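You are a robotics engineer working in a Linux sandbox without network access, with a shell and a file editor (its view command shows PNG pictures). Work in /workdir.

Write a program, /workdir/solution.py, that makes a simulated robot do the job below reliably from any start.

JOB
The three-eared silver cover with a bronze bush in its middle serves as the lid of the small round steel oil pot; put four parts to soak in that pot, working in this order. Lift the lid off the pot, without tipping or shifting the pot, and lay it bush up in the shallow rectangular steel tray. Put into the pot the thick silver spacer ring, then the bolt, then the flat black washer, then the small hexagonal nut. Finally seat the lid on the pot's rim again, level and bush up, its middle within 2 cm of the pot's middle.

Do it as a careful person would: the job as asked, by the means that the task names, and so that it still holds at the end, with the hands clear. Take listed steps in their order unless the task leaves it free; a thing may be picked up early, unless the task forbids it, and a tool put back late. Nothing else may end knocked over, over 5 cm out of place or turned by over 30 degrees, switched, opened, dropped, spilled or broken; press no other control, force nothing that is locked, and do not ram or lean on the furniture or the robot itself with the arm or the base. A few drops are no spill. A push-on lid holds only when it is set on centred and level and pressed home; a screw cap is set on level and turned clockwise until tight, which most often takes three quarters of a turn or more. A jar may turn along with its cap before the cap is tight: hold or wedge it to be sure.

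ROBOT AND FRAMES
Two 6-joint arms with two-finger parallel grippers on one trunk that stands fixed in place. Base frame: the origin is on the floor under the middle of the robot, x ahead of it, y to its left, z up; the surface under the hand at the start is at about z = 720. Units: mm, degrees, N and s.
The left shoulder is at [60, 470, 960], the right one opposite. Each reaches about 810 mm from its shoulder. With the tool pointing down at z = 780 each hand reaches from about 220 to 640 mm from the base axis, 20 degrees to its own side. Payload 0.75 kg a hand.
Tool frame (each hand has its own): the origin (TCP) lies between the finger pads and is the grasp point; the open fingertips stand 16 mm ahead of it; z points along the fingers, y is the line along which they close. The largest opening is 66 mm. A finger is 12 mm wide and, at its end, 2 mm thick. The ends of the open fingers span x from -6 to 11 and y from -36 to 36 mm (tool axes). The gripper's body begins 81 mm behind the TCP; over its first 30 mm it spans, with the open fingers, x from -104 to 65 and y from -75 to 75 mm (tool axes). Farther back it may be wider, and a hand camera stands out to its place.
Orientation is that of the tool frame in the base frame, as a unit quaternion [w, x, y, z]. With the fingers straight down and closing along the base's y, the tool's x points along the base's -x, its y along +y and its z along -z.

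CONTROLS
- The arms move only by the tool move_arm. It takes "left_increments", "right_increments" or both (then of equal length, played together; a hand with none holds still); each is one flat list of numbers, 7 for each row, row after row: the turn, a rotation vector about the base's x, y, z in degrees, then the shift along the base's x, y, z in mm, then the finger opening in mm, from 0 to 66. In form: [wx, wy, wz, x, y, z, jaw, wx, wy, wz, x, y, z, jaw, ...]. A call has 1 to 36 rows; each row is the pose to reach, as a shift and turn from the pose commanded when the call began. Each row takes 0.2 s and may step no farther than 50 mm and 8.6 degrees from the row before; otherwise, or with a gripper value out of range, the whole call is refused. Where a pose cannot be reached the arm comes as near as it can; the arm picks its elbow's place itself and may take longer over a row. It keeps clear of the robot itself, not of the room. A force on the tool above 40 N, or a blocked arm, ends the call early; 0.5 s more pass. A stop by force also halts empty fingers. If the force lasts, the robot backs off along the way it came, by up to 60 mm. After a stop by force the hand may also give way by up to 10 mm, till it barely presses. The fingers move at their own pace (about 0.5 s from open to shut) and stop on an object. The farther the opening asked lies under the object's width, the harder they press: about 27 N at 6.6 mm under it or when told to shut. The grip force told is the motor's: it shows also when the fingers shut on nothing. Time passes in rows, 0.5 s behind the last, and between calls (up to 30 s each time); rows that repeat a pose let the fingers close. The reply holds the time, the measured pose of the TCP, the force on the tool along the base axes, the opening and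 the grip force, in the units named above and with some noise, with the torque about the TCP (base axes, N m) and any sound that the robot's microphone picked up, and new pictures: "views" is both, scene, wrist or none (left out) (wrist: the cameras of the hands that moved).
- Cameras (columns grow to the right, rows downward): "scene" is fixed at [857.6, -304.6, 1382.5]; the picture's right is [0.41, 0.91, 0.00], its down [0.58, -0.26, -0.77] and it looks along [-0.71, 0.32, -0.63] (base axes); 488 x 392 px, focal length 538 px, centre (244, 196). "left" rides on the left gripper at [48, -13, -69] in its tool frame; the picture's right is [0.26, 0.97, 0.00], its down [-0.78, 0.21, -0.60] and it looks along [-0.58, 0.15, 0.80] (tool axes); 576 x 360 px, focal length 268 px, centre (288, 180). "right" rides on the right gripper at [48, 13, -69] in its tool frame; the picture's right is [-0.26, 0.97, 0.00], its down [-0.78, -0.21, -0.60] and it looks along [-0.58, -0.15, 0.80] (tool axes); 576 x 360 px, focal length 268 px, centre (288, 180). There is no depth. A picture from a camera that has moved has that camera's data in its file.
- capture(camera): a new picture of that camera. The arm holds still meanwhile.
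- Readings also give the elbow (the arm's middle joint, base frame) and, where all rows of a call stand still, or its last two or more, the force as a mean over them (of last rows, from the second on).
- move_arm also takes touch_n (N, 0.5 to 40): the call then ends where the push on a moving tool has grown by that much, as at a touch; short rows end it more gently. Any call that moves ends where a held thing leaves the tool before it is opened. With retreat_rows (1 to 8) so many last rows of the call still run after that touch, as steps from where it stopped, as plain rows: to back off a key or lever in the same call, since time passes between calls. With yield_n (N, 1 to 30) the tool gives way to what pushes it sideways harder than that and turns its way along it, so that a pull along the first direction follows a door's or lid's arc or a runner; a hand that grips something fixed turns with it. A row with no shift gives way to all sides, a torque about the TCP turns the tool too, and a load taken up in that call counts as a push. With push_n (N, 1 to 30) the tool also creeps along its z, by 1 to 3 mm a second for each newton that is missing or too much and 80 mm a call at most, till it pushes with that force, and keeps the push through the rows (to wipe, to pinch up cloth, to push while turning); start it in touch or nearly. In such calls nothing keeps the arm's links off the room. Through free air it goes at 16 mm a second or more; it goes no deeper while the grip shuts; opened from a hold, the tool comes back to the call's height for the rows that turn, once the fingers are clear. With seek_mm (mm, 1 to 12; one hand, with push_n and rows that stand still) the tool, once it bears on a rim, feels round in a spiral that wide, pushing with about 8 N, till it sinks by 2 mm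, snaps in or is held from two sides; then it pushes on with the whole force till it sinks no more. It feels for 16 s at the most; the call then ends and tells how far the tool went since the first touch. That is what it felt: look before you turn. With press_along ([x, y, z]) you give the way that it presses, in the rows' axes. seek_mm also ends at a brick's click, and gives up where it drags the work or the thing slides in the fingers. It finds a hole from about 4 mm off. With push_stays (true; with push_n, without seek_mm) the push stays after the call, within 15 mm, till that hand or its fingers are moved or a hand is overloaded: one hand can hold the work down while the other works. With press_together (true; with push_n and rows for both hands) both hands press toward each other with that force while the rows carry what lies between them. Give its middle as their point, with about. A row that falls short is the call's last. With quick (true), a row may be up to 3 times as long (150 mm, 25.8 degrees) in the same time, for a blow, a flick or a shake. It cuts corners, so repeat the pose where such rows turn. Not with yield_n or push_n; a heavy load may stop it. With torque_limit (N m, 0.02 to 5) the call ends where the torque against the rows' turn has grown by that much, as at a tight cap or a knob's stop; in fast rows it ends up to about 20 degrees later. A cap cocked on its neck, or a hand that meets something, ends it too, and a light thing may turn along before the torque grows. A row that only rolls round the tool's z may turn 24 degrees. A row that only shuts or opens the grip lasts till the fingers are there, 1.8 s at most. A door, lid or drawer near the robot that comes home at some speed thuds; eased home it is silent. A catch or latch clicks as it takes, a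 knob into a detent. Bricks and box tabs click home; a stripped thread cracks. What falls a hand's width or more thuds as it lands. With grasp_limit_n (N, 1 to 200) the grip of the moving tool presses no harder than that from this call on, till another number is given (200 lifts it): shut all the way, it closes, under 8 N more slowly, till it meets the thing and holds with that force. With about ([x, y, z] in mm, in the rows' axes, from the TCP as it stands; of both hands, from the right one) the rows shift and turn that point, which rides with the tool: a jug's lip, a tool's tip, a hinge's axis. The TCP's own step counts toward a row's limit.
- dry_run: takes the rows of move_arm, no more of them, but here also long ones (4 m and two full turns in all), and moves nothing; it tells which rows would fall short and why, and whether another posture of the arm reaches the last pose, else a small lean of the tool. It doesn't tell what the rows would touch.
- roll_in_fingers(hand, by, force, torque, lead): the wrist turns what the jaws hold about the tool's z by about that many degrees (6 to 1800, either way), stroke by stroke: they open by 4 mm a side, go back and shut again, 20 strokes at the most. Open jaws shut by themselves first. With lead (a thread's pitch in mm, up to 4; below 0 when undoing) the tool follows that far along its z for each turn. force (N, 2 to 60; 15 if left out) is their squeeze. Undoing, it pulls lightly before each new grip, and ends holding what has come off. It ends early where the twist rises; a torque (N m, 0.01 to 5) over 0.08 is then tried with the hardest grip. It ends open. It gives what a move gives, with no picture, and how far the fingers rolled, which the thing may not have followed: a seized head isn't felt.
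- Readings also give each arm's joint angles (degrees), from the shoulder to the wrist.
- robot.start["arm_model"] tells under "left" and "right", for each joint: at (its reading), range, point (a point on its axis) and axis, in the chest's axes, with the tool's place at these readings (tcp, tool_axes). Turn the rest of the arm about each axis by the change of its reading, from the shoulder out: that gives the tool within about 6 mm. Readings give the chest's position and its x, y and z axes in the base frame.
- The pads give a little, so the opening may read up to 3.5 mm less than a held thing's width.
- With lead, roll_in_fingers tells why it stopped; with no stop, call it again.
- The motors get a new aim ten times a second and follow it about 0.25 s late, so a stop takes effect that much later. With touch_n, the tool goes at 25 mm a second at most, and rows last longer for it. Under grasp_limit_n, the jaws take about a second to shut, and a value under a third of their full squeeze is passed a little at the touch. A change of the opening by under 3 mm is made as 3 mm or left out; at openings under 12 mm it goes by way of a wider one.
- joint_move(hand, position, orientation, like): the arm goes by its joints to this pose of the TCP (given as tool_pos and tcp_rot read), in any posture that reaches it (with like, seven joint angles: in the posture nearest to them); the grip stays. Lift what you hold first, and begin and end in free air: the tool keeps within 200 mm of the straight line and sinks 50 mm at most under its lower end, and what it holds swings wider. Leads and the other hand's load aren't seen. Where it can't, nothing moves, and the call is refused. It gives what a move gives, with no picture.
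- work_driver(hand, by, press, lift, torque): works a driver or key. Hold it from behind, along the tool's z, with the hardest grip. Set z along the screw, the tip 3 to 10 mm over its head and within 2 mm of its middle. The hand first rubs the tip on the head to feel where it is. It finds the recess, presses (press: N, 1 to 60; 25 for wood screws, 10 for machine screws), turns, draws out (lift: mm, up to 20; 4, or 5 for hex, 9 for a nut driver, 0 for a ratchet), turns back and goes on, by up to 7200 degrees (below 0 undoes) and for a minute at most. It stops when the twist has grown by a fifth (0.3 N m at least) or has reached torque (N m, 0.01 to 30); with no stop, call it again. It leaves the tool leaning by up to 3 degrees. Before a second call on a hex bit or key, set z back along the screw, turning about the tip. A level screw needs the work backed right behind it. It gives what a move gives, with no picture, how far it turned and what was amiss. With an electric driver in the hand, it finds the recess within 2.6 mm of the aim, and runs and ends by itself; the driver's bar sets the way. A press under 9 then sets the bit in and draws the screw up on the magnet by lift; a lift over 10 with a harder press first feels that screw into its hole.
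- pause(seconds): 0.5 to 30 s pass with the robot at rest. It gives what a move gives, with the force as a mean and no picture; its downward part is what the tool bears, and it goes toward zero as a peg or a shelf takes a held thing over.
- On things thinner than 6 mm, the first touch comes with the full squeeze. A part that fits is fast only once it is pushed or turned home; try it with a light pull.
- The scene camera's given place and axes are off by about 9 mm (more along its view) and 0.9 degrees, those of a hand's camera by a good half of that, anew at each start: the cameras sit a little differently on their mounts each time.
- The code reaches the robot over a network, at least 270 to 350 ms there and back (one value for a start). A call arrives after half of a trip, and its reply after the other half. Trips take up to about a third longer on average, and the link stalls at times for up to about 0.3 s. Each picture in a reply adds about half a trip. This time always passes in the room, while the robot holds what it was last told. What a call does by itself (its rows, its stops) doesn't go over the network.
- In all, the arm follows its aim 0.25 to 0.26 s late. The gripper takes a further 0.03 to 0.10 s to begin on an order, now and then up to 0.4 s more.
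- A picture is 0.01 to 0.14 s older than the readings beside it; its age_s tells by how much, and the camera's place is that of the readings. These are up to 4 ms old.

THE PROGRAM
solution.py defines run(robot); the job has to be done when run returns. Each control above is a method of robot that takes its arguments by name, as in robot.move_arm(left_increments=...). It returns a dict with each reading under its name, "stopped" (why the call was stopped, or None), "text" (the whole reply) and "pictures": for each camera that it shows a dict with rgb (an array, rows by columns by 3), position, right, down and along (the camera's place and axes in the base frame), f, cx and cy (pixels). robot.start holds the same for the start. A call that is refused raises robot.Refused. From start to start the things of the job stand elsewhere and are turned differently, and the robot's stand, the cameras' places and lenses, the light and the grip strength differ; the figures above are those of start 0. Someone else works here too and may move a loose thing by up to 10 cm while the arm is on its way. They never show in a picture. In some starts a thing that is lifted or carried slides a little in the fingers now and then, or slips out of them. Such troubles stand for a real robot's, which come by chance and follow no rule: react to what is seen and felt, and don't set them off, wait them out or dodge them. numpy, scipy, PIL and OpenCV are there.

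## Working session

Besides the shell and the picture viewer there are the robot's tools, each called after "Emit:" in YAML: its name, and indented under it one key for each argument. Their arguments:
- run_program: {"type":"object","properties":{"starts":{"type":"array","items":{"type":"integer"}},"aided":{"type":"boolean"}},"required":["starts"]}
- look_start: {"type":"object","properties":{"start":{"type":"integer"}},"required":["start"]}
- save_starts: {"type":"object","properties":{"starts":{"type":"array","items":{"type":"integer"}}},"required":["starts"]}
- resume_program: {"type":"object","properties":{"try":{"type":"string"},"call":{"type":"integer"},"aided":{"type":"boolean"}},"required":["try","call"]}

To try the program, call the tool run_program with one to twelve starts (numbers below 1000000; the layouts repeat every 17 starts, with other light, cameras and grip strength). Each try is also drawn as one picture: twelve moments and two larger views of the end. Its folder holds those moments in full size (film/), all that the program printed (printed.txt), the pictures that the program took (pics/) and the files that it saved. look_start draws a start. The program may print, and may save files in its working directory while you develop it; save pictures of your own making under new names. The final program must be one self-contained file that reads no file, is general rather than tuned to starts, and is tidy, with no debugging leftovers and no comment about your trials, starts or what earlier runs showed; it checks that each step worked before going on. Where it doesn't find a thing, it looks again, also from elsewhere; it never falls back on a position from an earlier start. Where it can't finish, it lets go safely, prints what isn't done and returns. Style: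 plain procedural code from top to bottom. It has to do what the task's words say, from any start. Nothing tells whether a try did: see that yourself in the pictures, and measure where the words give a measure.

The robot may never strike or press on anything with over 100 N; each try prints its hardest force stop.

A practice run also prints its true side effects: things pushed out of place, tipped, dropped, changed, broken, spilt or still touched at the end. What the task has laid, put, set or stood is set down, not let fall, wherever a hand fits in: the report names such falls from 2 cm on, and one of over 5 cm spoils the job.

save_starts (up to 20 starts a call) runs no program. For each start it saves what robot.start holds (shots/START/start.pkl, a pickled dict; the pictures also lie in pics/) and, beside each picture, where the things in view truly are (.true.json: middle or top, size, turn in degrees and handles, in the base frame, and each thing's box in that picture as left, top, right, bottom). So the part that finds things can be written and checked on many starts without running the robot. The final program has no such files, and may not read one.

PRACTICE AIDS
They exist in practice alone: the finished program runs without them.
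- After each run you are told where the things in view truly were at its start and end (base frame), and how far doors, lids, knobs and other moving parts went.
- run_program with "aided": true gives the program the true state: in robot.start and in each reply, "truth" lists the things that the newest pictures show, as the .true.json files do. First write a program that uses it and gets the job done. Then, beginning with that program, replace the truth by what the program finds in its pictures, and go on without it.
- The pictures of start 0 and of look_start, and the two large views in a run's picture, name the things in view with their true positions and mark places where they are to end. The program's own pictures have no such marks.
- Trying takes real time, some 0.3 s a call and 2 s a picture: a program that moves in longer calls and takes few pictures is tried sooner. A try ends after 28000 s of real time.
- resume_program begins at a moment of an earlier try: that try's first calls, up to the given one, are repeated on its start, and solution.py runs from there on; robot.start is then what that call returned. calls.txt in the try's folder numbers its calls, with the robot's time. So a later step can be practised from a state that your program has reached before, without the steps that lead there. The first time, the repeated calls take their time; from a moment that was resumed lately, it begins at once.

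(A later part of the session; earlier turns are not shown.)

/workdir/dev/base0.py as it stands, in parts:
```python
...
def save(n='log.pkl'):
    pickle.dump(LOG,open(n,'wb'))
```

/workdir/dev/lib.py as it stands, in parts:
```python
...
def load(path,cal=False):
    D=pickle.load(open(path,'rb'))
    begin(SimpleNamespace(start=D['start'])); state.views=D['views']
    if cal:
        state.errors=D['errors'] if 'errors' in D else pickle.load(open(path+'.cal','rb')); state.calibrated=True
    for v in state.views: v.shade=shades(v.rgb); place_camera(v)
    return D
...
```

Emit:
run_program:
  starts: [150,151,152,153,154,155,156,157,158,159,160,161]

```text
start 150: the program ran to its end; ended at 580 s after 259 calls; force stops 0; side effects: none; picture: runs/026_start150/film.png
truly, at the start (base frame, mm): bearing end cover middle [450.0, -22.0, 780.0], turned -90.0 degrees; steel drip tray top [383.0, 197.0, 723.0], turned 173.0 degrees; steel spacer middle [436.0, -144.0, 728.0], turned 81.0 degrees; assembly oil pot middle [450.0, -22.0, 745.0], turned -90.0 degrees; bolt middle [393.0, -325.0, 729.0], turned -93.0 degrees; black steel washer middle [302.0, -43.0, 721.0], turned -176.0 degrees; nut middle [254.0, 81.0, 724.0], turned -111.0 degrees; bronze bush middle [450.0, -22.0, 791.0], slid to 0.0 (shut 0.0, open 11.0); black clamp lever middle [580.0, -71.0, 794.0], turned to 0.0 degrees (shut 0.0, open 90.0); steel drip tray middle [383.0, 197.0, 732.0], turned 173.0 degrees; red air valve middle [596.0, 70.0, 794.0], turned to 90.0 degrees (shut 0.0, open 90.0); gauge lifting lever middle [645.0, -474.0, 858.0], turned to -0.0 degrees (shut 0.0, open 60.0)
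truly, at the end (base frame, mm): bearing end cover middle [453.0, -23.0, 780.0], turned -91.0 degrees; steel drip tray top [383.0, 197.0, 723.0], turned 173.0 degrees; assembly oil pot middle [451.0, -21.0, 745.0], turned -90.0 degrees; bolt middle [450.0, -15.0, 748.0], turned -135.0 degrees; steel drip tray middle [383.0, 197.0, 732.0], turned 173.0 degrees; gauge power key middle [628.0, -430.0, 855.0], slid to -0.0 (shut 0.0, open 2.0); taper roller bearing middle [560.0, 298.0, 735.0], turned 0.0 degrees; taper roller bearing middle [560.0, 378.0, 735.0], turned -30.0 degrees; taper roller bearing middle [560.0, 458.0, 735.0], turned -60.0 degrees; gauge lifting lever middle [645.0, -474.0, 858.0], turned to -0.0 degrees (shut 0.0, open 60.0); gauge plunger middle [640.0, -430.0, 801.0], slid to -0.0 (shut 0.0, open 37.0); bronze bush middle [453.0, -23.0, 791.0], slid to 0.0 (shut 0.0, open 11.0); blue parts tray middle [610.0, 418.0, 729.0], turned -90.0 degrees; taper roller bearing middle [560.0, 538.0, 735.0], turned -90.0 degrees; black clamp lever middle [580.0, -71.0, 794.0], turned to 0.0 degrees (shut 0.0, open 90.0); bearing outer ring middle [655.0, 296.0, 732.0], turned -90.0 degrees
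truly, parts that move: bronze bush slides from 0 (shut) to 11 (open) mm: 0 at the start, 0 to 0 on the way, 0 at the end; black clamp lever turns from 0 (shut) to 90 (open) degrees: 0 at the start, 0 to 0 on the way, 0 at the end; red air valve turns from 0 (shut) to 90 (open) degrees: 90 at the start, 90 to 90 on the way, 90 at the end; gauge lifting lever turns from 0 (shut) to 60 (open) degrees: -0 at the start, -0 to -0 on the way, -0 at the end; bolts drawer slides from 0 (shut) to 360 (open) mm: 0 at the start, 0 to 0 on the way, 0 at the end; gauge plunger slides from 0 (shut) to 37 (open) mm: -0 at the start, -0 to -0 on the way, -0 at the end; plugs drawer slides from 0 (shut) to 360 (open) mm: 0 at the start, 0 to 0 on the way, 0 at the end; gauge power key slides from 0 (shut) to 2 (open) mm: -0 at the start, -0 to -0 on the way, -0 at the end
The four parts are in the pot and the lid is back on it.

start 151: the program ran to its end; ended at 583 s after 259 calls; force stops 0; side effects: none; picture: runs/026_start151/film.png
truly, at the start (base frame, mm): bearing end cover middle [350.0, 0.0, 780.0], turned -90.0 degrees; steel drip tray top [347.0, 146.0, 723.0], turned 89.0 degrees; steel spacer middle [354.0, -89.0, 728.0], turned 14.0 degrees; assembly oil pot middle [350.0, 0.0, 745.0], turned -90.0 degrees; bolt middle [292.0, -258.0, 729.0], turned -140.0 degrees; black steel washer middle [255.0, -137.0, 721.0], turned 156.0 degrees; nut middle [285.0, -25.0, 724.0], turned 177.0 degrees; bronze bush middle [350.0, 0.0, 791.0], slid to 0.0 (shut 0.0, open 11.0); black clamp lever middle [530.0, -21.0, 794.0], turned to 0.0 degrees (shut 0.0, open 90.0); red air valve middle [546.0, 120.0, 794.0], turned to 90.0 degrees (shut 0.0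, open 90.0); steel drip tray middle [347.0, 146.0, 732.0], turned 89.0 degrees; gauge power key middle [578.0, -380.0, 855.0], slid to -0.0 (shut 0.0, open 2.0); gauge plunger middle [590.0, -380.0, 801.0], slid to -0.0 (shut 0.0, open 37.0); taper roller bearing middle [460.0, 320.0, 735.0], turned 0.0 degrees; bearing outer ring middle [555.0, 318.0, 732.0], turned -90.0 degrees
truly, at the end (base frame, mm): bearing end cover middle [350.0, -1.0, 780.0], turned -89.0 degrees; steel drip tray top [347.0, 146.0, 723.0], turned 89.0 degrees; assembly oil pot middle [350.0, 0.0, 745.0], turned -90.0 degrees; gauge power key middle [578.0, -380.0, 855.0], slid to -0.0 (shut 0.0, open 2.0); taper roller bearing middle [460.0, 320.0, 735.0], turned 0.0 degrees; taper roller bearing middle [460.0, 400.0, 735.0], turned -30.0 degrees; gauge lifting lever middle [595.0, -424.0, 858.0], turned to -0.0 degrees (shut 0.0, open 60.0); steel drip tray middle [347.0, 146.0, 732.0], turned 89.0 degrees; taper roller bearing middle [460.0, 480.0, 735.0], turned -60.0 degrees; gauge plunger middle [590.0, -380.0, 801.0], slid to -0.0 (shut 0.0, open 37.0); blue parts tray middle [510.0, 440.0, 729.0], turned -90.0 degrees; bearing outer ring middle [555.0, 318.0, 732.0], turned -90.0 degrees; bearing outer ring middle [555.0, 398.0, 732.0], turned -90.0 degrees; red air valve middle [546.0, 120.0, 794.0], turned to 90.0 degrees (shut 0.0, open 90.0); taper roller bearing middle [460.0, 560.0, 735.0], turned -90.0 degrees; bearing outer ring middle [555.0, 478.0, 732.0], turned -90.0 degrees
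truly, parts that move: bronze bush slides from 0 (shut) to 11 (open) mm: 0 at the start, 0 to 0 on the way, 0 at the end; black clamp lever turns from 0 (shut) to 90 (open) degrees: 0 at the start, 0 to 0 on the way, 0 at the end; red air valve turns from 0 (shut) to 90 (open) degrees: 90 at the start, 90 to 90 on the way, 90 at the end; gauge power key slides from 0 (shut) to 2 (open) mm: -0 at the start, -0 to -0 on the way, -0 at the end; gauge plunger slides from 0 (shut) to 37 (open) mm: -0 at the start, -0 to -0 on the way, -0 at the end; gauge lifting lever turns from 0 (shut) to 60 (open) degrees: -0 at the start, -0 to -0 on the way, -0 at the end; plugs drawer slides from 0 (shut) to 360 (open) mm: 0 at the start, 0 to 0 on the way, 0 at the end; bolts drawer slides from 0 (shut) to 360 (open) mm: 0 at the start, 0 to 0 on the way, 0 at the end
The four parts are in the pot and the lid is back on it.

start 152: the program ran to its end; ended at 628 s after 290 calls; force stops 0; side effects: none; picture: runs/026_start152/film.png
truly, at the start (base frame, mm): bearing end cover middle [545.0, -21.0, 780.0], turned -135.0 degrees; steel drip tray top [620.0, 227.0, 723.0], turned -119.0 degrees; steel spacer middle [520.0, -113.0, 728.0], turned -149.0 degrees; assembly oil pot middle [545.0, -21.0, 745.0], turned -135.0 degrees; bolt middle [344.0, -211.0, 729.0], turned -67.0 degrees; black steel washer middle [437.0, -44.0, 721.0], turned -119.0 degrees; nut middle [361.0, 66.0, 724.0], turned -87.0 degrees; gauge power key middle [423.0, -395.0, 855.0], slid to -0.0 (shut 0.0, open 2.0); gauge lifting lever middle [404.0, -438.0, 858.0], turned to -0.0 degrees (shut 0.0, open 60.0); gauge plunger middle [431.0, -403.0, 801.0], slid to -0.0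 (shut 0.0, open 37.0); bronze bush middle [545.0, -21.0, 791.0], slid to 0.0 (shut 0.0, open 11.0); black clamp lever middle [643.0, -106.0, 794.0], turned to 0.0 degrees (shut 0.0, open 90.0); steel drip tray middle [620.0, 227.0, 732.0], turned -119.0 degrees; bolts drawer middle [294.0, -181.0, 597.0], slid to 0.0 (shut 0.0, open 360.0)
truly, at the end (base frame, mm): bearing end cover middle [549.0, -24.0, 780.0], turned -134.0 degrees; steel drip tray top [620.0, 227.0, 723.0], turned -120.0 degrees; assembly oil pot middle [545.0, -20.0, 745.0], turned -135.0 degrees; bolt middle [546.0, -15.0, 746.0], turned -122.0 degrees; nut middle [556.0, -17.0, 748.0], turned -60.0 degrees; gauge power key middle [423.0, -395.0, 855.0], slid to -0.0 (shut 0.0, open 2.0); gauge lifting lever middle [404.0, -438.0, 858.0], turned to -0.0 degrees (shut 0.0, open 60.0); gauge plunger middle [431.0, -403.0, 801.0], slid to -0.0 (shut 0.0, open 37.0); press ram middle [233.0, -728.0, 926.0], slid to 0.0 (shut 0.0, open 45.0); steel drip tray middle [620.0, 227.0, 732.0], turned -120.0 degrees; bolts drawer middle [294.0, -181.0, 597.0], slid to 0.0 (shut 0.0, open 360.0); bronze bush middle [549.0, -24.0, 791.0], slid to 0.0 (shut 0.0, open 11.0); black clamp lever middle [643.0, -106.0, 794.0], turned to 0.0 degrees (shut 0.0, open 90.0)
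truly, parts that move: gauge power key slides from 0 (shut) to 2 (open) mm: -0 at the start, -0 to -0 on the way, -0 at the end; gauge lifting lever turns from 0 (shut) to 60 (open) degrees: -0 at the start, -0 to -0 on the way, -0 at the end; gauge plunger slides from 0 (shut) to 37 (open) mm: -0 at the start, -0 to -0 on the way, -0 at the end; bronze bush slides from 0 (shut) to 11 (open) mm: 0 at the start, 0 to 0 on the way, 0 at the end; black clamp lever turns from 0 (shut) to 90 (open) degrees: 0 at the start, 0 to 0 on the way, 0 at the end; bolts drawer slides from 0 (shut) to 360 (open) mm: 0 at the start, 0 to 0 on the way, 0 at the end; press ram slides from 0 (shut) to 45 (open) mm: 0 at the start, 0 to 0 on the way, 0 at the end; red air valve turns from 0 (shut) to 90 (open) degrees: 90 at the start, 90 to 90 on the way, 90 at the end
The four parts are in the pot and the lid is back on it.

start 153: the program ran to its end; ended at 571 s after 257 calls; force stops 0; side effects: none; picture: runs/026_start153/film.png
truly, at the start (base frame, mm): bearing end cover middle [400.0, -40.0, 780.0], turned -90.0 degrees; steel drip tray top [313.0, 227.0, 723.0], turned 7.0 degrees; steel spacer middle [325.0, -94.0, 728.0], turned 87.0 degrees; assembly oil pot middle [400.0, -40.0, 745.0], turned -90.0 degrees; bolt middle [327.0, -323.0, 729.0], turned -76.0 degrees; black steel washer middle [262.0, -214.0, 721.0], turned 49.0 degrees; nut middle [289.0, 69.0, 724.0], turned -73.0 degrees; gauge power key middle [578.0, -330.0, 855.0], slid to -0.0 (shut 0.0, open 2.0); gauge lifting lever middle [595.0, -374.0, 858.0], turned to -0.0 degrees (shut 0.0, open 60.0); gauge plunger middle [590.0, -330.0, 801.0], slid to -0.0 (shut 0.0, open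 37.0); bronze bush middle [400.0, -40.0, 791.0], slid to 0.0 (shut 0.0, open 11.0); black clamp lever middle [530.0, 29.0, 794.0], turned to 0.0 degrees (shut 0.0, open 90.0); red air valve middle [546.0, 170.0, 794.0], turned to 90.0 degrees (shut 0.0, open 90.0); steel drip tray middle [313.0, 227.0, 732.0], turned 7.0 degrees; taper roller bearing middle [510.0, 280.0, 735.0], turned 0.0 degrees; taper roller bearing middle [510.0, 360.0, 735.0], turned -30.0 degrees
truly, at the end (base frame, mm): bearing end cover middle [401.0, -41.0, 780.0], turned -98.0 degrees; steel drip tray top [313.0, 227.0, 723.0], turned 7.0 degrees; assembly oil pot middle [400.0, -40.0, 745.0], turned -90.0 degrees; bolt middle [404.0, -38.0, 747.0], turned -90.0 degrees; nut middle [388.0, -42.0, 747.0], turned -75.0 degrees; gauge power key middle [578.0, -330.0, 855.0], slid to -0.0 (shut 0.0, open 2.0); steel drip tray middle [313.0, 227.0, 732.0], turned 7.0 degrees; gauge lifting lever middle [595.0, -374.0, 858.0], turned to -0.0 degrees (shut 0.0, open 60.0); taper roller bearing middle [510.0, 360.0, 735.0], turned -30.0 degrees; gauge plunger middle [590.0, -330.0, 801.0], slid to -0.0 (shut 0.0, open 37.0); taper roller bearing middle [510.0, 280.0, 735.0], turned 0.0 degrees; red air valve middle [546.0, 170.0, 794.0], turned to 90.0 degrees (shut 0.0, open 90.0); bronze bush middle [401.0, -41.0, 791.0], slid to 0.0 (shut 0.0, open 11.0); blue parts tray middle [560.0, 400.0, 729.0], turned -90.0 degrees; black clamp lever middle [530.0, 29.0, 794.0], turned to 0.0 degrees (shut 0.0, open 90.0)
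truly, parts that move: gauge power key slides from 0 (shut) to 2 (open) mm: -0 at the start, -0 to -0 on the way, -0 at the end; gauge lifting lever turns from 0 (shut) to 60 (open) degrees: -0 at the start, -0 to -0 on the way, -0 at the end; gauge plunger slides from 0 (shut) to 37 (open) mm: -0 at the start, -0 to -0 on the way, -0 at the end; bronze bush slides from 0 (shut) to 11 (open) mm: 0 at the start, 0 to 0 on the way, 0 at the end; black clamp lever turns from 0 (shut) to 90 (open) degrees: 0 at the start, 0 to 0 on the way, 0 at the end; red air valve turns from 0 (shut) to 90 (open) degrees: 90 at the start, 90 to 90 on the way, 90 at the end; plugs drawer slides from 0 (shut) to 360 (open) mm: 0 at the start, 0 to 0 on the way, 0 at the end; bolts drawer slides from 0 (shut) to 360 (open) mm: 0 at the start, 0 to 0 on the way, 0 at the end
The four parts are in the pot and the lid is back on it.

start 154: the program ran to its end; ended at 610 s after 279 calls; force stops 0; side effects: none; picture: runs/026_start154/film.png
truly, at the start (base frame, mm): bearing end cover middle [402.0, 0.0, 780.0], turned -90.0 degrees; steel drip tray top [328.0, 231.0, 723.0], turned -79.0 degrees; steel spacer middle [365.0, -167.0, 728.0], turned -29.0 degrees; assembly oil pot middle [402.0, 0.0, 745.0], turned -90.0 degrees; bolt middle [472.0, -226.0, 729.0], turned 64.0 degrees; black steel washer middle [251.0, -107.0, 721.0], turned 11.0 degrees; nut middle [270.0, -3.0, 724.0], turned 90.0 degrees; bronze bush middle [402.0, 0.0, 791.0], slid to 0.0 (shut 0.0, open 11.0); steel drip tray middle [328.0, 231.0, 732.0], turned -79.0 degrees; black clamp lever middle [580.0, -21.0, 794.0], turned to 0.0 degrees (shut 0.0, open 90.0); red air valve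 middle [596.0, 120.0, 794.0], turned to 90.0 degrees (shut 0.0, open 90.0); gauge power key middle [628.0, -380.0, 855.0], slid to -0.0 (shut 0.0, open 2.0)
truly, at the end (base frame, mm): bearing end cover middle [403.0, 0.0, 780.0], turned -90.0 degrees; steel drip tray top [328.0, 231.0, 723.0], turned -79.0 degrees; assembly oil pot middle [402.0, 0.0, 745.0], turned -90.0 degrees; steel drip tray middle [328.0, 231.0, 732.0], turned -79.0 degrees; gauge power key middle [628.0, -380.0, 855.0], slid to -0.0 (shut 0.0, open 2.0); gauge lifting lever middle [645.0, -424.0, 858.0], turned to -0.0 degrees (shut 0.0, open 60.0); gauge plunger middle [640.0, -380.0, 801.0], slid to -0.0 (shut 0.0, open 37.0); red air valve middle [596.0, 120.0, 794.0], turned to 90.0 degrees (shut 0.0, open 90.0); bronze bush middle [403.0, 0.0, 791.0], slid to 0.0 (shut 0.0, open 11.0); black clamp lever middle [580.0, -21.0, 794.0], turned to 0.0 degrees (shut 0.0, open 90.0)
truly, parts that move: bronze bush slides from 0 (shut) to 11 (open) mm: 0 at the start, 0 to 0 on the way, 0 at the end; black clamp lever turns from 0 (shut) to 90 (open) degrees: 0 at the start, 0 to 0 on the way, 0 at the end; red air valve turns from 0 (shut) to 90 (open) degrees: 90 at the start, 90 to 90 on the way, 90 at the end; gauge power key slides from 0 (shut) to 2 (open) mm: -0 at the start, -0 to -0 on the way, -0 at the end; plugs drawer slides from 0 (shut) to 360 (open) mm: 0 at the start, 0 to 0 on the way, 0 at the end; gauge plunger slides from 0 (shut) to 37 (open) mm: -0 at the start, -0 to -0 on the way, -0 at the end; bolts drawer slides from 0 (shut) to 360 (open) mm: 0 at the start, 0 to 0 on the way, 0 at the end; gauge lifting lever turns from 0 (shut) to 60 (open) degrees: -0 at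 the start, -0 to -0 on the way, -0 at the end
The four parts are in the pot and the lid is back on it.

start 155: the program ran to its end; ended at 593 s after 262 calls; force stops 0; side effects: none; picture: runs/026_start155/film.png
truly, at the start (base frame, mm): bearing end cover middle [347.0, 0.0, 780.0], turned -90.0 degrees; steel drip tray top [287.0, 180.0, 723.0], turned -90.0 degrees; steel spacer middle [464.0, -62.0, 728.0], turned 50.0 degrees; assembly oil pot middle [347.0, 0.0, 745.0], turned -90.0 degrees; bolt middle [394.0, -272.0, 729.0], turned -15.0 degrees; black steel washer middle [261.0, 1.0, 721.0], turned -18.0 degrees; nut middle [303.0, -68.0, 724.0], turned -39.0 degrees; bronze bush middle [347.0, 0.0, 791.0], slid to 0.0 (shut 0.0, open 11.0); steel drip tray middle [287.0, 180.0, 732.0], turned -90.0 degrees; red air valve middle [546.0, 120.0, 794.0], turned to 90.0 degrees (shut 0.0, open 90.0); black clamp lever middle [530.0, -21.0, 794.0], turned to 0.0 degrees (shut 0.0, open 90.0); gauge power key middle [578.0, -380.0, 855.0], slid to -0.0 (shut 0.0, open 2.0); taper roller bearing middle [457.0, 320.0, 735.0], turned 0.0 degrees; gauge plunger middle [590.0, -380.0, 801.0], slid to -0.0 (shut 0.0, open 37.0); bearing outer ring middle [552.0, 318.0, 732.0], turned -90.0 degrees; taper roller bearing middle [457.0, 400.0, 735.0], turned -30.0 degrees
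truly, at the end (base frame, mm): bearing end cover middle [349.0, -4.0, 780.0], turned -87.0 degrees; steel drip tray top [287.0, 180.0, 723.0], turned -90.0 degrees; assembly oil pot middle [347.0, 0.0, 745.0], turned -90.0 degrees; gauge power key middle [578.0, -380.0, 855.0], slid to -0.0 (shut 0.0, open 2.0); steel drip tray middle [287.0, 180.0, 732.0], turned -90.0 degrees; gauge lifting lever middle [595.0, -424.0, 858.0], turned to -0.0 degrees (shut 0.0, open 60.0); gauge plunger middle [590.0, -380.0, 801.0], slid to -0.0 (shut 0.0, open 37.0); red air valve middle [546.0, 120.0, 794.0], turned to 90.0 degrees (shut 0.0, open 90.0); bronze bush middle [349.0, -4.0, 791.0], slid to 0.0 (shut 0.0, open 11.0); black clamp lever middle [530.0, -21.0, 794.0], turned to 0.0 degrees (shut 0.0, open 90.0)
truly, parts that move: bronze bush slides from 0 (shut) to 11 (open) mm: 0 at the start, 0 to 0 on the way, 0 at the end; red air valve turns from 0 (shut) to 90 (open) degrees: 90 at the start, 90 to 90 on the way, 90 at the end; black clamp lever turns from 0 (shut) to 90 (open) degrees: 0 at the start, 0 to 0 on the way, 0 at the end; gauge power key slides from 0 (shut) to 2 (open) mm: -0 at the start, -0 to -0 on the way, -0 at the end; gauge plunger slides from 0 (shut) to 37 (open) mm: -0 at the start, -0 to -0 on the way, -0 at the end; bolts drawer slides from 0 (shut) to 360 (open) mm: 0 at the start, 0 to 0 on the way, 0 at the end; gauge lifting lever turns from 0 (shut) to 60 (open) degrees: -0 at the start, -0 to -0 on the way, -0 at the end
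The four parts are in the pot and the lid is back on it.

start 156: the program ran to its end; ended at 570 s after 258 calls; force stops 0; side effects: none; picture: runs/026_start156/film.png
truly, at the start (base frame, mm): bearing end cover middle [400.0, -36.0, 780.0], turned -90.0 degrees; steel drip tray top [318.0, 213.0, 723.0], turned -111.0 degrees; steel spacer middle [402.0, -171.0, 728.0], turned 169.0 degrees; assembly oil pot middle [400.0, -36.0, 745.0], turned -90.0 degrees; bolt middle [398.0, -274.0, 729.0], turned -95.0 degrees; black steel washer middle [322.0, -136.0, 721.0], turned -79.0 degrees; nut middle [282.0, 3.0, 724.0], turned 22.0 degrees; bronze bush middle [400.0, -36.0, 791.0], slid to 0.0 (shut 0.0, open 11.0); black clamp lever middle [530.0, -21.0, 794.0], turned to 0.0 degrees (shut 0.0, open 90.0); gauge power key middle [578.0, -380.0, 855.0], slid to -0.0 (shut 0.0, open 2.0); red air valve middle [546.0, 120.0, 794.0], turned to 90.0 degrees (shut 0.0, open 90.0); steel drip tray middle [318.0, 213.0, 732.0], turned -111.0 degrees; gauge plunger middle [590.0, -380.0, 801.0], slid to -0.0 (shut 0.0, open 37.0); taper roller bearing middle [510.0, 284.0, 735.0], turned 0.0 degrees
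truly, at the end (base frame, mm): bearing end cover middle [399.0, -35.0, 780.0], turned -94.0 degrees; steel drip tray top [318.0, 213.0, 723.0], turned -111.0 degrees; assembly oil pot middle [400.0, -36.0, 745.0], turned -90.0 degrees; bolt middle [407.0, -31.0, 747.0], turned -86.0 degrees; steel drip tray middle [318.0, 213.0, 732.0], turned -111.0 degrees; gauge power key middle [578.0, -380.0, 855.0], slid to -0.0 (shut 0.0, open 2.0); gauge lifting lever middle [595.0, -424.0, 858.0], turned to -0.0 degrees (shut 0.0, open 60.0); taper roller bearing middle [510.0, 364.0, 735.0], turned -30.0 degrees; taper roller bearing middle [510.0, 284.0, 735.0], turned 0.0 degrees; gauge plunger middle [590.0, -380.0, 801.0], slid to -0.0 (shut 0.0, open 37.0); bronze bush middle [399.0, -35.0, 791.0], slid to 0.0 (shut 0.0, open 11.0); red air valve middle [546.0, 120.0, 794.0], turned to 90.0 degrees (shut 0.0, open 90.0); blue parts tray middle [560.0, 404.0, 729.0], turned -90.0 degrees; bearing outer ring middle [605.0, 282.0, 732.0], turned -90.0 degrees; black clamp lever middle [530.0, -21.0, 794.0], turned to 0.0 degrees (shut 0.0, open 90.0)
truly, parts that move: bronze bush slides from 0 (shut) to 11 (open) mm: 0 at the start, 0 to 0 on the way, 0 at the end; black clamp lever turns from 0 (shut) to 90 (open) degrees: 0 at the start, 0 to 0 on the way, 0 at the end; gauge power key slides from 0 (shut) to 2 (open) mm: -0 at the start, -0 to -0 on the way, -0 at the end; red air valve turns from 0 (shut) to 90 (open) degrees: 90 at the start, 90 to 90 on the way, 90 at the end; gauge plunger slides from 0 (shut) to 37 (open) mm: -0 at the start, -0 to -0 on the way, -0 at the end; bolts drawer slides from 0 (shut) to 360 (open) mm: 0 at the start, 0 to 0 on the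 way, 0 at the end; plugs drawer slides from 0 (shut) to 360 (open) mm: 0 at the start, 0 to 0 on the way, 0 at the end; gauge lifting lever turns from 0 (shut) to 60 (open) degrees: -0 at the start, -0 to -0 on the way, -0 at the end
The four parts are in the pot and the lid is back on it.

start 157: the program ran to its end; ended at 586 s after 257 calls; force stops 0; side effects: none; picture: runs/026_start157/film.png
truly, at the start (base frame, mm): bearing end cover middle [400.0, -86.0, 780.0], turned -90.0 degrees; steel drip tray top [288.0, 150.0, 723.0], turned -55.0 degrees; steel spacer middle [369.0, -196.0, 728.0], turned 71.0 degrees; assembly oil pot middle [400.0, -86.0, 745.0], turned -90.0 degrees; bolt middle [249.0, -168.0, 729.0], turned -143.0 degrees; black steel washer middle [326.0, -128.0, 721.0], turned 158.0 degrees; nut middle [313.0, -186.0, 724.0], turned -35.0 degrees; bronze bush middle [400.0, -86.0, 791.0], slid to 0.0 (shut 0.0, open 11.0); black clamp lever middle [530.0, -71.0, 794.0], turned to 0.0 degrees (shut 0.0, open 90.0); red air valve middle [546.0, 70.0, 794.0], turned to 90.0 degrees (shut 0.0, open 90.0); steel drip tray middle [288.0, 150.0, 732.0], turned -55.0 degrees; taper roller bearing middle [510.0, 234.0, 735.0], turned 0.0 degrees; gauge power key middle [578.0, -430.0, 855.0], slid to -0.0 (shut 0.0, open 2.0); gauge lifting lever middle [595.0, -474.0, 858.0], turned to -0.0 degrees (shut 0.0, open 60.0); bearing outer ring middle [605.0, 232.0, 732.0], turned -90.0 degrees; taper roller bearing middle [510.0, 314.0, 735.0], turned -30.0 degrees
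truly, at the end (base frame, mm): bearing end cover middle [402.0, -86.0, 780.0], turned -90.0 degrees; steel drip tray top [288.0, 150.0, 723.0], turned -55.0 degrees; assembly oil pot middle [400.0, -86.0, 745.0], turned -90.0 degrees; bolt middle [404.0, -84.0, 747.0], turned -100.0 degrees; nut middle [396.0, -87.0, 751.0], turned -40.0 degrees; gauge power key middle [578.0, -430.0, 855.0], slid to -0.0 (shut 0.0, open 2.0); taper roller bearing middle [510.0, 314.0, 735.0], turned -30.0 degrees; bronze bush middle [402.0, -86.0, 791.0], slid to 0.0 (shut 0.0, open 11.0); steel drip tray middle [288.0, 150.0, 732.0], turned -55.0 degrees; taper roller bearing middle [510.0, 394.0, 735.0], turned -60.0 degrees; gauge lifting lever middle [595.0, -474.0, 858.0], turned to -0.0 degrees (shut 0.0, open 60.0); taper roller bearing middle [510.0, 234.0, 735.0], turned 0.0 degrees; gauge plunger middle [590.0, -430.0, 801.0], slid to -0.0 (shut 0.0, open 37.0); blue parts tray middle [560.0, 354.0, 729.0], turned -90.0 degrees; black clamp lever middle [530.0, -71.0, 794.0], turned to 0.0 degrees (shut 0.0, open 90.0); bearing outer ring middle [605.0, 312.0, 732.0], turned -90.0 degrees
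truly, parts that move: bronze bush slides from 0 (shut) to 11 (open) mm: 0 at the start, 0 to 0 on the way, 0 at the end; black clamp lever turns from 0 (shut) to 90 (open) degrees: 0 at the start, 0 to 0 on the way, 0 at the end; red air valve turns from 0 (shut) to 90 (open) degrees: 90 at the start, 90 to 90 on the way, 90 at the end; gauge power key slides from 0 (shut) to 2 (open) mm: -0 at the start, -0 to -0 on the way, -0 at the end; gauge lifting lever turns from 0 (shut) to 60 (open) degrees: -0 at the start, -0 to -0 on the way, -0 at the end; gauge plunger slides from 0 (shut) to 37 (open) mm: -0 at the start, -0 to -0 on the way, -0 at the end; bolts drawer slides from 0 (shut) to 360 (open) mm: 0 at the start, 0 to 0 on the way, 0 at the end; plugs drawer slides from 0 (shut) to 360 (open) mm: 0 at the start, 0 to 0 on the way, 0 at the end
The four parts are in the pot and the lid is back on it.

start 158: the program ran to its end; ended at 556 s after 255 calls; force stops 0; side effects: none; picture: runs/026_start158/film.png
truly, at the start (base frame, mm): bearing end cover middle [400.0, -50.0, 780.0], turned -90.0 degrees; steel drip tray top [413.0, 115.0, 723.0], turned 90.0 degrees; steel spacer middle [337.0, -269.0, 728.0], turned -81.0 degrees; assembly oil pot middle [400.0, -50.0, 745.0], turned -90.0 degrees; bolt middle [269.0, -332.0, 729.0], turned 179.0 degrees; black steel washer middle [256.0, -268.0, 721.0], turned -46.0 degrees; nut middle [309.0, -67.0, 724.0], turned -131.0 degrees; bronze bush middle [400.0, -50.0, 791.0], slid to 0.0 (shut 0.0, open 11.0); steel drip tray middle [413.0, 115.0, 732.0], turned 90.0 degrees; red air valve middle [596.0, 70.0, 794.0], turned to 90.0 degrees (shut 0.0, open 90.0); black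 clamp lever middle [580.0, -71.0, 794.0], turned to 0.0 degrees (shut 0.0, open 90.0); gauge power key middle [628.0, -430.0, 855.0], slid to -0.0 (shut 0.0, open 2.0); taper roller bearing middle [510.0, 270.0, 735.0], turned 0.0 degrees; gauge lifting lever middle [645.0, -474.0, 858.0], turned to -0.0 degrees (shut 0.0, open 60.0); gauge plunger middle [640.0, -430.0, 801.0], slid to -0.0 (shut 0.0, open 37.0); bearing outer ring middle [605.0, 268.0, 732.0], turned -90.0 degrees
truly, at the end (base frame, mm): bearing end cover middle [406.0, -56.0, 780.0], turned -83.0 degrees; steel drip tray top [413.0, 115.0, 723.0], turned 89.0 degrees; assembly oil pot middle [400.0, -50.0, 745.0], turned -90.0 degrees; bolt middle [402.0, -48.0, 747.0], turned -173.0 degrees; black steel washer middle [403.0, -44.0, 751.0], turned -29.0 degrees; taper roller bearing middle [510.0, 350.0, 735.0], turned -30.0 degrees; taper roller bearing middle [510.0, 270.0, 735.0], turned 0.0 degrees; taper roller bearing middle [510.0, 430.0, 735.0], turned -60.0 degrees; gauge power key middle [628.0, -430.0, 855.0], slid to -0.0 (shut 0.0, open 2.0); bronze bush middle [406.0, -56.0, 791.0], slid to 0.0 (shut 0.0, open 11.0); steel drip tray middle [413.0, 115.0, 732.0], turned 89.0 degrees; blue parts tray middle [560.0, 390.0, 729.0], turned -90.0 degrees; taper roller bearing middle [510.0, 510.0, 735.0], turned -90.0 degrees; gauge lifting lever middle [645.0, -474.0, 858.0], turned to -0.0 degrees (shut 0.0, open 60.0); gauge plunger middle [640.0, -430.0, 801.0], slid to -0.0 (shut 0.0, open 37.0); bearing outer ring middle [605.0, 348.0, 732.0], turned -90.0 degrees
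truly, parts that move: bronze bush slides from 0 (shut) to 11 (open) mm: 0 at the start, 0 to 0 on the way, 0 at the end; red air valve turns from 0 (shut) to 90 (open) degrees: 90 at the start, 90 to 90 on the way, 90 at the end; black clamp lever turns from 0 (shut) to 90 (open) degrees: 0 at the start, 0 to 0 on the way, 0 at the end; gauge power key slides from 0 (shut) to 2 (open) mm: -0 at the start, -0 to -0 on the way, -0 at the end; gauge lifting lever turns from 0 (shut) to 60 (open) degrees: -0 at the start, -0 to -0 on the way, -0 at the end; gauge plunger slides from 0 (shut) to 37 (open) mm: -0 at the start, -0 to -0 on the way, -0 at the end; bolts drawer slides from 0 (shut) to 360 (open) mm: 0 at the start, 0 to 0 on the way, 0 at the end; plugs drawer slides from 0 (shut) to 360 (open) mm: 0 at the start, 0 to 0 on the way, 0 at the end
The four parts are in the pot and the lid is back on it.

start 159: the program ran to its end; ended at 598 s after 277 calls; force stops 0; side effects: none; picture: runs/026_start159/film.png
truly, at the start (base frame, mm): bearing end cover middle [400.0, -25.0, 780.0], turned -90.0 degrees; steel drip tray top [312.0, 297.0, 723.0], turned -155.0 degrees; steel spacer middle [338.0, -146.0, 728.0], turned -140.0 degrees; assembly oil pot middle [400.0, -25.0, 745.0], turned -90.0 degrees; bolt middle [381.0, -338.0, 729.0], turned 72.0 degrees; black steel washer middle [268.0, -85.0, 721.0], turned 139.0 degrees; nut middle [356.0, 40.0, 724.0], turned 79.0 degrees; bronze bush middle [400.0, -25.0, 791.0], slid to 0.0 (shut 0.0, open 11.0); gauge power key middle [578.0, -380.0, 855.0], slid to -0.0 (shut 0.0, open 2.0); black clamp lever middle [530.0, -21.0, 794.0], turned to 0.0 degrees (shut 0.0, open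 90.0); gauge plunger middle [590.0, -380.0, 801.0], slid to -0.0 (shut 0.0, open 37.0); red air valve middle [546.0, 120.0, 794.0], turned to 90.0 degrees (shut 0.0, open 90.0); steel drip tray middle [312.0, 297.0, 732.0], turned -155.0 degrees
truly, at the end (base frame, mm): bearing end cover middle [401.0, -24.0, 780.0], turned -90.0 degrees; steel drip tray top [312.0, 297.0, 723.0], turned -155.0 degrees; assembly oil pot middle [402.0, -25.0, 745.0], turned -90.0 degrees; bolt middle [402.0, -26.0, 747.0], turned 80.0 degrees; black steel washer middle [413.0, -32.0, 746.0], turned -169.0 degrees; steel drip tray middle [312.0, 297.0, 732.0], turned -155.0 degrees; gauge power key middle [578.0, -380.0, 855.0], slid to -0.0 (shut 0.0, open 2.0); gauge lifting lever middle [595.0, -424.0, 858.0], turned to -0.0 degrees (shut 0.0, open 60.0); taper roller bearing middle [510.0, 295.0, 735.0], turned 0.0 degrees; taper roller bearing middle [510.0, 375.0, 735.0], turned -30.0 degrees; gauge plunger middle [590.0, -380.0, 801.0], slid to -0.0 (shut 0.0, open 37.0); red air valve middle [546.0, 120.0, 794.0], turned to 90.0 degrees (shut 0.0, open 90.0); blue parts tray middle [560.0, 415.0, 729.0], turned -90.0 degrees; bronze bush middle [401.0, -24.0, 791.0], slid to 0.0 (shut 0.0, open 11.0); bearing outer ring middle [605.0, 293.0, 732.0], turned -90.0 degrees; black clamp lever middle [530.0, -21.0, 794.0], turned to 0.0 degrees (shut 0.0, open 90.0)
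truly, parts that move: bronze bush slides from 0 (shut) to 11 (open) mm: 0 at the start, 0 to 0 on the way, 0 at the end; gauge power key slides from 0 (shut) to 2 (open) mm: -0 at the start, -0 to -0 on the way, -0 at the end; black clamp lever turns from 0 (shut) to 90 (open) degrees: 0 at the start, 0 to 0 on the way, 0 at the end; gauge plunger slides from 0 (shut) to 37 (open) mm: -0 at the start, -0 to -0 on the way, -0 at the end; red air valve turns from 0 (shut) to 90 (open) degrees: 90 at the start, 90 to 90 on the way, 90 at the end; bolts drawer slides from 0 (shut) to 360 (open) mm: 0 at the start, 0 to 0 on the way, 0 at the end; gauge lifting lever turns from 0 (shut) to 60 (open) degrees: -0 at the start, -0 to -0 on the way, -0 at the end; plugs drawer slides from 0 (shut) to 360 (open) mm: 0 at the start, 0 to 0 on the way, 0 at the end
The four parts are in the pot and the lid is back on it.

start 160: the program ran to its end; ended at 582 s after 267 calls; force stops 0; side effects: none; picture: runs/026_start160/film.png
truly, at the start (base frame, mm): bearing end cover middle [328.0, 0.0, 780.0], turned -90.0 degrees; steel drip tray top [261.0, 190.0, 723.0], turned 3.0 degrees; steel spacer middle [402.0, -217.0, 728.0], turned -142.0 degrees; assembly oil pot middle [328.0, 0.0, 745.0], turned -90.0 degrees; bolt middle [233.0, -226.0, 729.0], turned -119.0 degrees; black steel washer middle [290.0, -188.0, 721.0], turned -60.0 degrees; nut middle [266.0, -97.0, 724.0], turned 9.0 degrees; bronze bush middle [328.0, 0.0, 791.0], slid to 0.0 (shut 0.0, open 11.0); gauge power key middle [578.0, -380.0, 855.0], slid to -0.0 (shut 0.0, open 2.0); red air valve middle [546.0, 120.0, 794.0], turned to 90.0 degrees (shut 0.0, open 90.0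); gauge lifting lever middle [595.0, -424.0, 858.0], turned to -0.0 degrees (shut 0.0, open 60.0); steel drip tray middle [261.0, 190.0, 732.0], turned 3.0 degrees; black clamp lever middle [530.0, -21.0, 794.0], turned to 0.0 degrees (shut 0.0, open 90.0); gauge plunger middle [590.0, -380.0, 801.0], slid to -0.0 (shut 0.0, open 37.0); taper roller bearing middle [438.0, 320.0, 735.0], turned 0.0 degrees; bearing outer ring middle [533.0, 318.0, 732.0], turned -90.0 degrees
truly, at the end (base frame, mm): bearing end cover middle [331.0, -1.0, 780.0], turned -89.0 degrees; steel drip tray top [261.0, 190.0, 723.0], turned 3.0 degrees; assembly oil pot middle [328.0, 0.0, 745.0], turned -90.0 degrees; gauge power key middle [578.0, -380.0, 855.0], slid to -0.0 (shut 0.0, open 2.0); steel drip tray middle [261.0, 190.0, 732.0], turned 3.0 degrees; gauge lifting lever middle [595.0, -424.0, 858.0], turned to -0.0 degrees (shut 0.0, open 60.0); gauge plunger middle [590.0, -380.0, 801.0], slid to -0.0 (shut 0.0, open 37.0); blue parts tray middle [488.0, 440.0, 729.0], turned -90.0 degrees; red air valve middle [546.0, 120.0, 794.0], turned to 90.0 degrees (shut 0.0, open 90.0); bronze bush middle [331.0, -1.0, 791.0], slid to 0.0 (shut 0.0, open 11.0); black clamp lever middle [530.0, -21.0, 794.0], turned to 0.0 degrees (shut 0.0, open 90.0)
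truly, parts that move: bronze bush slides from 0 (shut) to 11 (open) mm: 0 at the start, 0 to 0 on the way, 0 at the end; gauge power key slides from 0 (shut) to 2 (open) mm: -0 at the start, -0 to -0 on the way, -0 at the end; red air valve turns from 0 (shut) to 90 (open) degrees: 90 at the start, 90 to 90 on the way, 90 at the end; gauge lifting lever turns from 0 (shut) to 60 (open) degrees: -0 at the start, -0 to -0 on the way, -0 at the end; black clamp lever turns from 0 (shut) to 90 (open) degrees: 0 at the start, 0 to 0 on the way, 0 at the end; gauge plunger slides from 0 (shut) to 37 (open) mm: -0 at the start, -0 to -0 on the way, -0 at the end; bolts drawer slides from 0 (shut) to 360 (open) mm: 0 at the start, 0 to 0 on the way, 0 at the end; plugs drawer slides from 0 (shut) to 360 (open) mm: 0 at the start, 0 to 0 on the way, 0 at the end
The four parts are in the pot and the lid is back on it.

start 161: the program ran to its end; ended at 559 s after 254 calls; force stops 0; side effects: none; picture: runs/026_start161/film.png
truly, at the start (base frame, mm): bearing end cover middle [334.0, 50.0, 780.0], turned -90.0 degrees; steel drip tray top [274.0, 230.0, 723.0], turned -90.0 degrees; steel spacer middle [315.0, -75.0, 728.0], turned -30.0 degrees; assembly oil pot middle [334.0, 50.0, 745.0], turned -90.0 degrees; bolt middle [365.0, -169.0, 729.0], turned 144.0 degrees; black steel washer middle [267.0, 45.0, 721.0], turned -82.0 degrees; nut middle [256.0, 112.0, 724.0], turned -119.0 degrees; red air valve middle [546.0, 170.0, 794.0], turned to 90.0 degrees (shut 0.0, open 90.0); bronze bush middle [334.0, 50.0, 791.0], slid to 0.0 (shut 0.0, open 11.0); black clamp lever middle [530.0, 29.0, 794.0], turned to 0.0 degrees (shut 0.0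, open 90.0); steel drip tray middle [274.0, 230.0, 732.0], turned -90.0 degrees; taper roller bearing middle [444.0, 370.0, 735.0], turned 0.0 degrees; bearing outer ring middle [539.0, 368.0, 732.0], turned -90.0 degrees; taper roller bearing middle [444.0, 450.0, 735.0], turned -30.0 degrees; bearing outer ring middle [539.0, 448.0, 732.0], turned -90.0 degrees; blue parts tray middle [494.0, 490.0, 729.0], turned -90.0 degrees
truly, at the end (base frame, mm): bearing end cover middle [337.0, 48.0, 780.0], turned -87.0 degrees; steel drip tray top [274.0, 230.0, 723.0], turned -90.0 degrees; assembly oil pot middle [335.0, 49.0, 745.0], turned -90.0 degrees; gauge power key middle [578.0, -330.0, 855.0], slid to -0.0 (shut 0.0, open 2.0); steel drip tray middle [274.0, 230.0, 732.0], turned -90.0 degrees; gauge lifting lever middle [595.0, -374.0, 858.0], turned to -0.0 degrees (shut 0.0, open 60.0); gauge plunger middle [590.0, -330.0, 801.0], slid to -0.0 (shut 0.0, open 37.0); red air valve middle [546.0, 170.0, 794.0], turned to 90.0 degrees (shut 0.0, open 90.0); bronze bush middle [337.0, 48.0, 791.0], slid to 0.0 (shut 0.0, open 11.0); black clamp lever middle [530.0, 29.0, 794.0], turned to 0.0 degrees (shut 0.0, open 90.0)
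truly, parts that move: red air valve turns from 0 (shut) to 90 (open) degrees: 90 at the start, 90 to 90 on the way, 90 at the end; bronze bush slides from 0 (shut) to 11 (open) mm: 0 at the start, 0 to 0 on the way, 0 at the end; black clamp lever turns from 0 (shut) to 90 (open) degrees: 0 at the start, 0 to 0 on the way, 0 at the end; gauge power key slides from 0 (shut) to 2 (open) mm: -0 at the start, -0 to -0 on the way, -0 at the end; gauge lifting lever turns from 0 (shut) to 60 (open) degrees: -0 at the start, -0 to -0 on the way, -0 at the end; gauge plunger slides from 0 (shut) to 37 (open) mm: -0 at the start, -0 to -0 on the way, -0 at the end; bolts drawer slides from 0 (shut) to 360 (open) mm: 0 at the start, 0 to 0 on the way, 0 at the end
The four parts are in the pot and the lid is back on it.
```

```bash
cd /workdir && ls runs/026_start150 runs/026_start150/pics | head -100; head -20 runs/026_start150/calls.txt | cut -c1-220; cat runs/026_start150/pics/$(ls runs/026_start150/pics | grep json | tail -1)
```

```text
runs/026_start150:
calls.txt
film
film.png
pics
printed.txt
solution.py

runs/026_start150/pics:
000_left.json
000_left.png
000_right.json
000_right.png
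000_scene.json
000_scene.png
005_right.json
005_right.png
008_right.json
008_right.png
010_right.json
010_right.png
013_right.json
013_right.png
015_right.json
015_right.png
019_right.json
019_right.png
021_right.json
021_right.png
024_right.json
024_right.png
027_right.json
027_right.png
030_right.json
030_right.png
035_left.json
035_left.png
038_left.json
038_left.png
040_left.json
040_left.png
043_left.json
043_left.png
045_left.json
045_left.png
049_left.json
049_left.png
051_left.json
051_left.png
054_left.json
054_left.png
057_left.json
057_left.png
060_left.json
060_left.png
067_left.json
067_left.png
069_left.json
069_left.png
080_right.json
080_right.png
083_left.json
083_left.png
095_left.json
095_left.png
097_left.json
097_left.png
099_left.json
099_left.png
103_right.json
103_right.png
105_right.json
105_right.png
111_right.json
111_right.png
113_right.json
113_right.png
123_right.json
123_right.png
137_right.json
137_right.png
140_right.json
140_right.png
142_right.json
142_right.png
144_right.json
144_right.png
150_right.json
150_right.png
152_right.json
152_right.png
164_right.json
164_right.png
181_right.json
181_right.png
183_right.json
183_right.png
186_right.json
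186_right.png
188_right.json
1 4.0 s move_arm
2 7.5 s move_arm
3 8.9 s move_arm
4 9.3 s capture
5 14.5 s move_arm
6 14.9 s capture
7 17.6 s move_arm
8 18.0 s capture
9 20.6 s move_arm
10 21.0 s capture
11 25.4 s move_arm
12 25.8 s capture
13 31.1 s move_arm
14 31.4 s capture
15 34.7 s move_arm
16 35.0 s capture
17 38.4 s move_arm
18 38.8 s capture
19 43.7 s move_arm
20 44.0 s capture
{"position": [461.9, -235.3, 964.8], "right": [-0.828, 0.367, 0.424], "down": [0.5311, 0.2707, 0.8029], "along": [0.18, 0.8899, -0.419], "f": 268.4, "cx": 288.0, "cy": 180.0, "age_s": 0.044}
```

View /workdir/runs/026_start152/film.png

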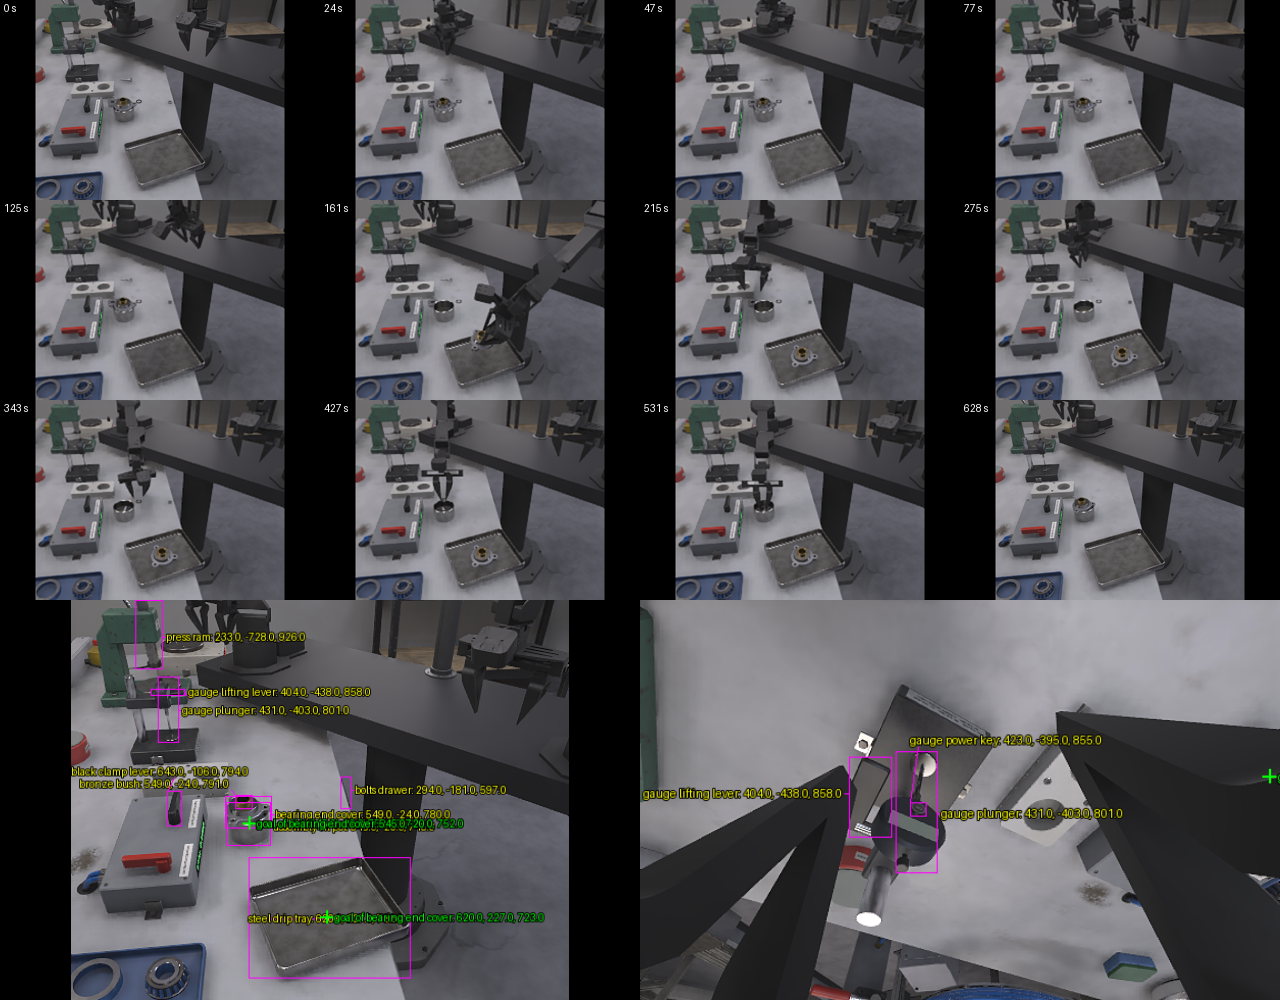

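```bash
cd /workdir && cat > dev/potcheck.py <<'EOF'
import sys, glob, json, re, numpy as np, cv2
from PIL import Image
pots={150:(450,-22),151:(350,0),152:(545,-21),153:(400,-40),154:(402,0),155:(347,0),156:(400,-36),157:(400,-86),158:(400,-50),159:(400,-25),160:(328,0),161:(334,50)}
rows=[]
for s,(x,y) in pots.items():
    d=f'runs/026_start{s}/pics/'
    fs=sorted(f for f in glob.glob(d+'*.json') if 'scene' not in f and 'true' not in f)[22:]
    cams=[json.load(open(f)) for f in fs]
    pos=np.array([c['position'] for c in cams])
    cnt=[(np.linalg.norm(pos-p,axis=1)<14).sum() for p in pos]
    # steepest of the repeated views
    cand=[i for i in range(len(fs)) if cnt[i]>=5]
    i0=min(cand,key=lambda i:np.hypot(pos[i,0]-x,pos[i,1]-y))
    ids=[i for i in range(len(fs)) if np.linalg.norm(pos[i]-pos[i0])<14]
    tiles=[]
    for i in ids[:8]:
        c=cams[i]; v=np.array([x,y,750.])-c['position']
        u=c['cx']+c['f']*(v@c['right'])/(v@c['along']); w=c['cy']+c['f']*(v@c['down'])/(v@c['along'])
        im=np.array(Image.open(fs[i][:-5]+'.png').convert('RGB'))
        t=cv2.resize(cv2.getRectSubPix(im,(130,130),(float(u),float(w))),(230,230),interpolation=cv2.INTER_CUBIC)
        t=cv2.convertScaleAbs(t,alpha=1.35)
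        cv2.putText(t,f'{s} {fs[i].split("/")[-1][:3]}',(3,14),0,0.5,(255,255,0),1)
        tiles.append(t)
    while len(tiles)<7: tiles.append(np.zeros((230,230,3),np.uint8))
    rows.append(np.hstack(tiles[:7])); print(s,len(ids))
for k in range(3):
    Image.fromarray(np.vstack(rows[4*k:4*k+4])).save(f'dev/pot026_{k}.png')
EOF
python3 dev/potcheck.py; for s in $(seq 150 161); do echo -n "$s: "; grep -v "s move_arm$\|s capture$\|s dry_run$" runs/026_start$s/calls.txt | cut -c1-160 | tr '\n' '|'; echo; done
```

```text
150 9
151 9
152 10
153 9
154 9
155 9
156 9
157 9
158 9
159 9
160 9
161 9
150: 
151: 
152: 
153: 
154: 
155: 
156: 
157: 
158: 
159: 
160: 
161: 
```

```bash
cd /workdir && sed -i 's/for i in ids\[:8\]:/for i in ids[::2][:5]+ids[-1:]:/; s/<7: tiles/<6: tiles/; s/tiles\[:7\]/tiles[:6]/' dev/potcheck.py && python3 dev/potcheck.py >/dev/null
```

```text
(no output)
```

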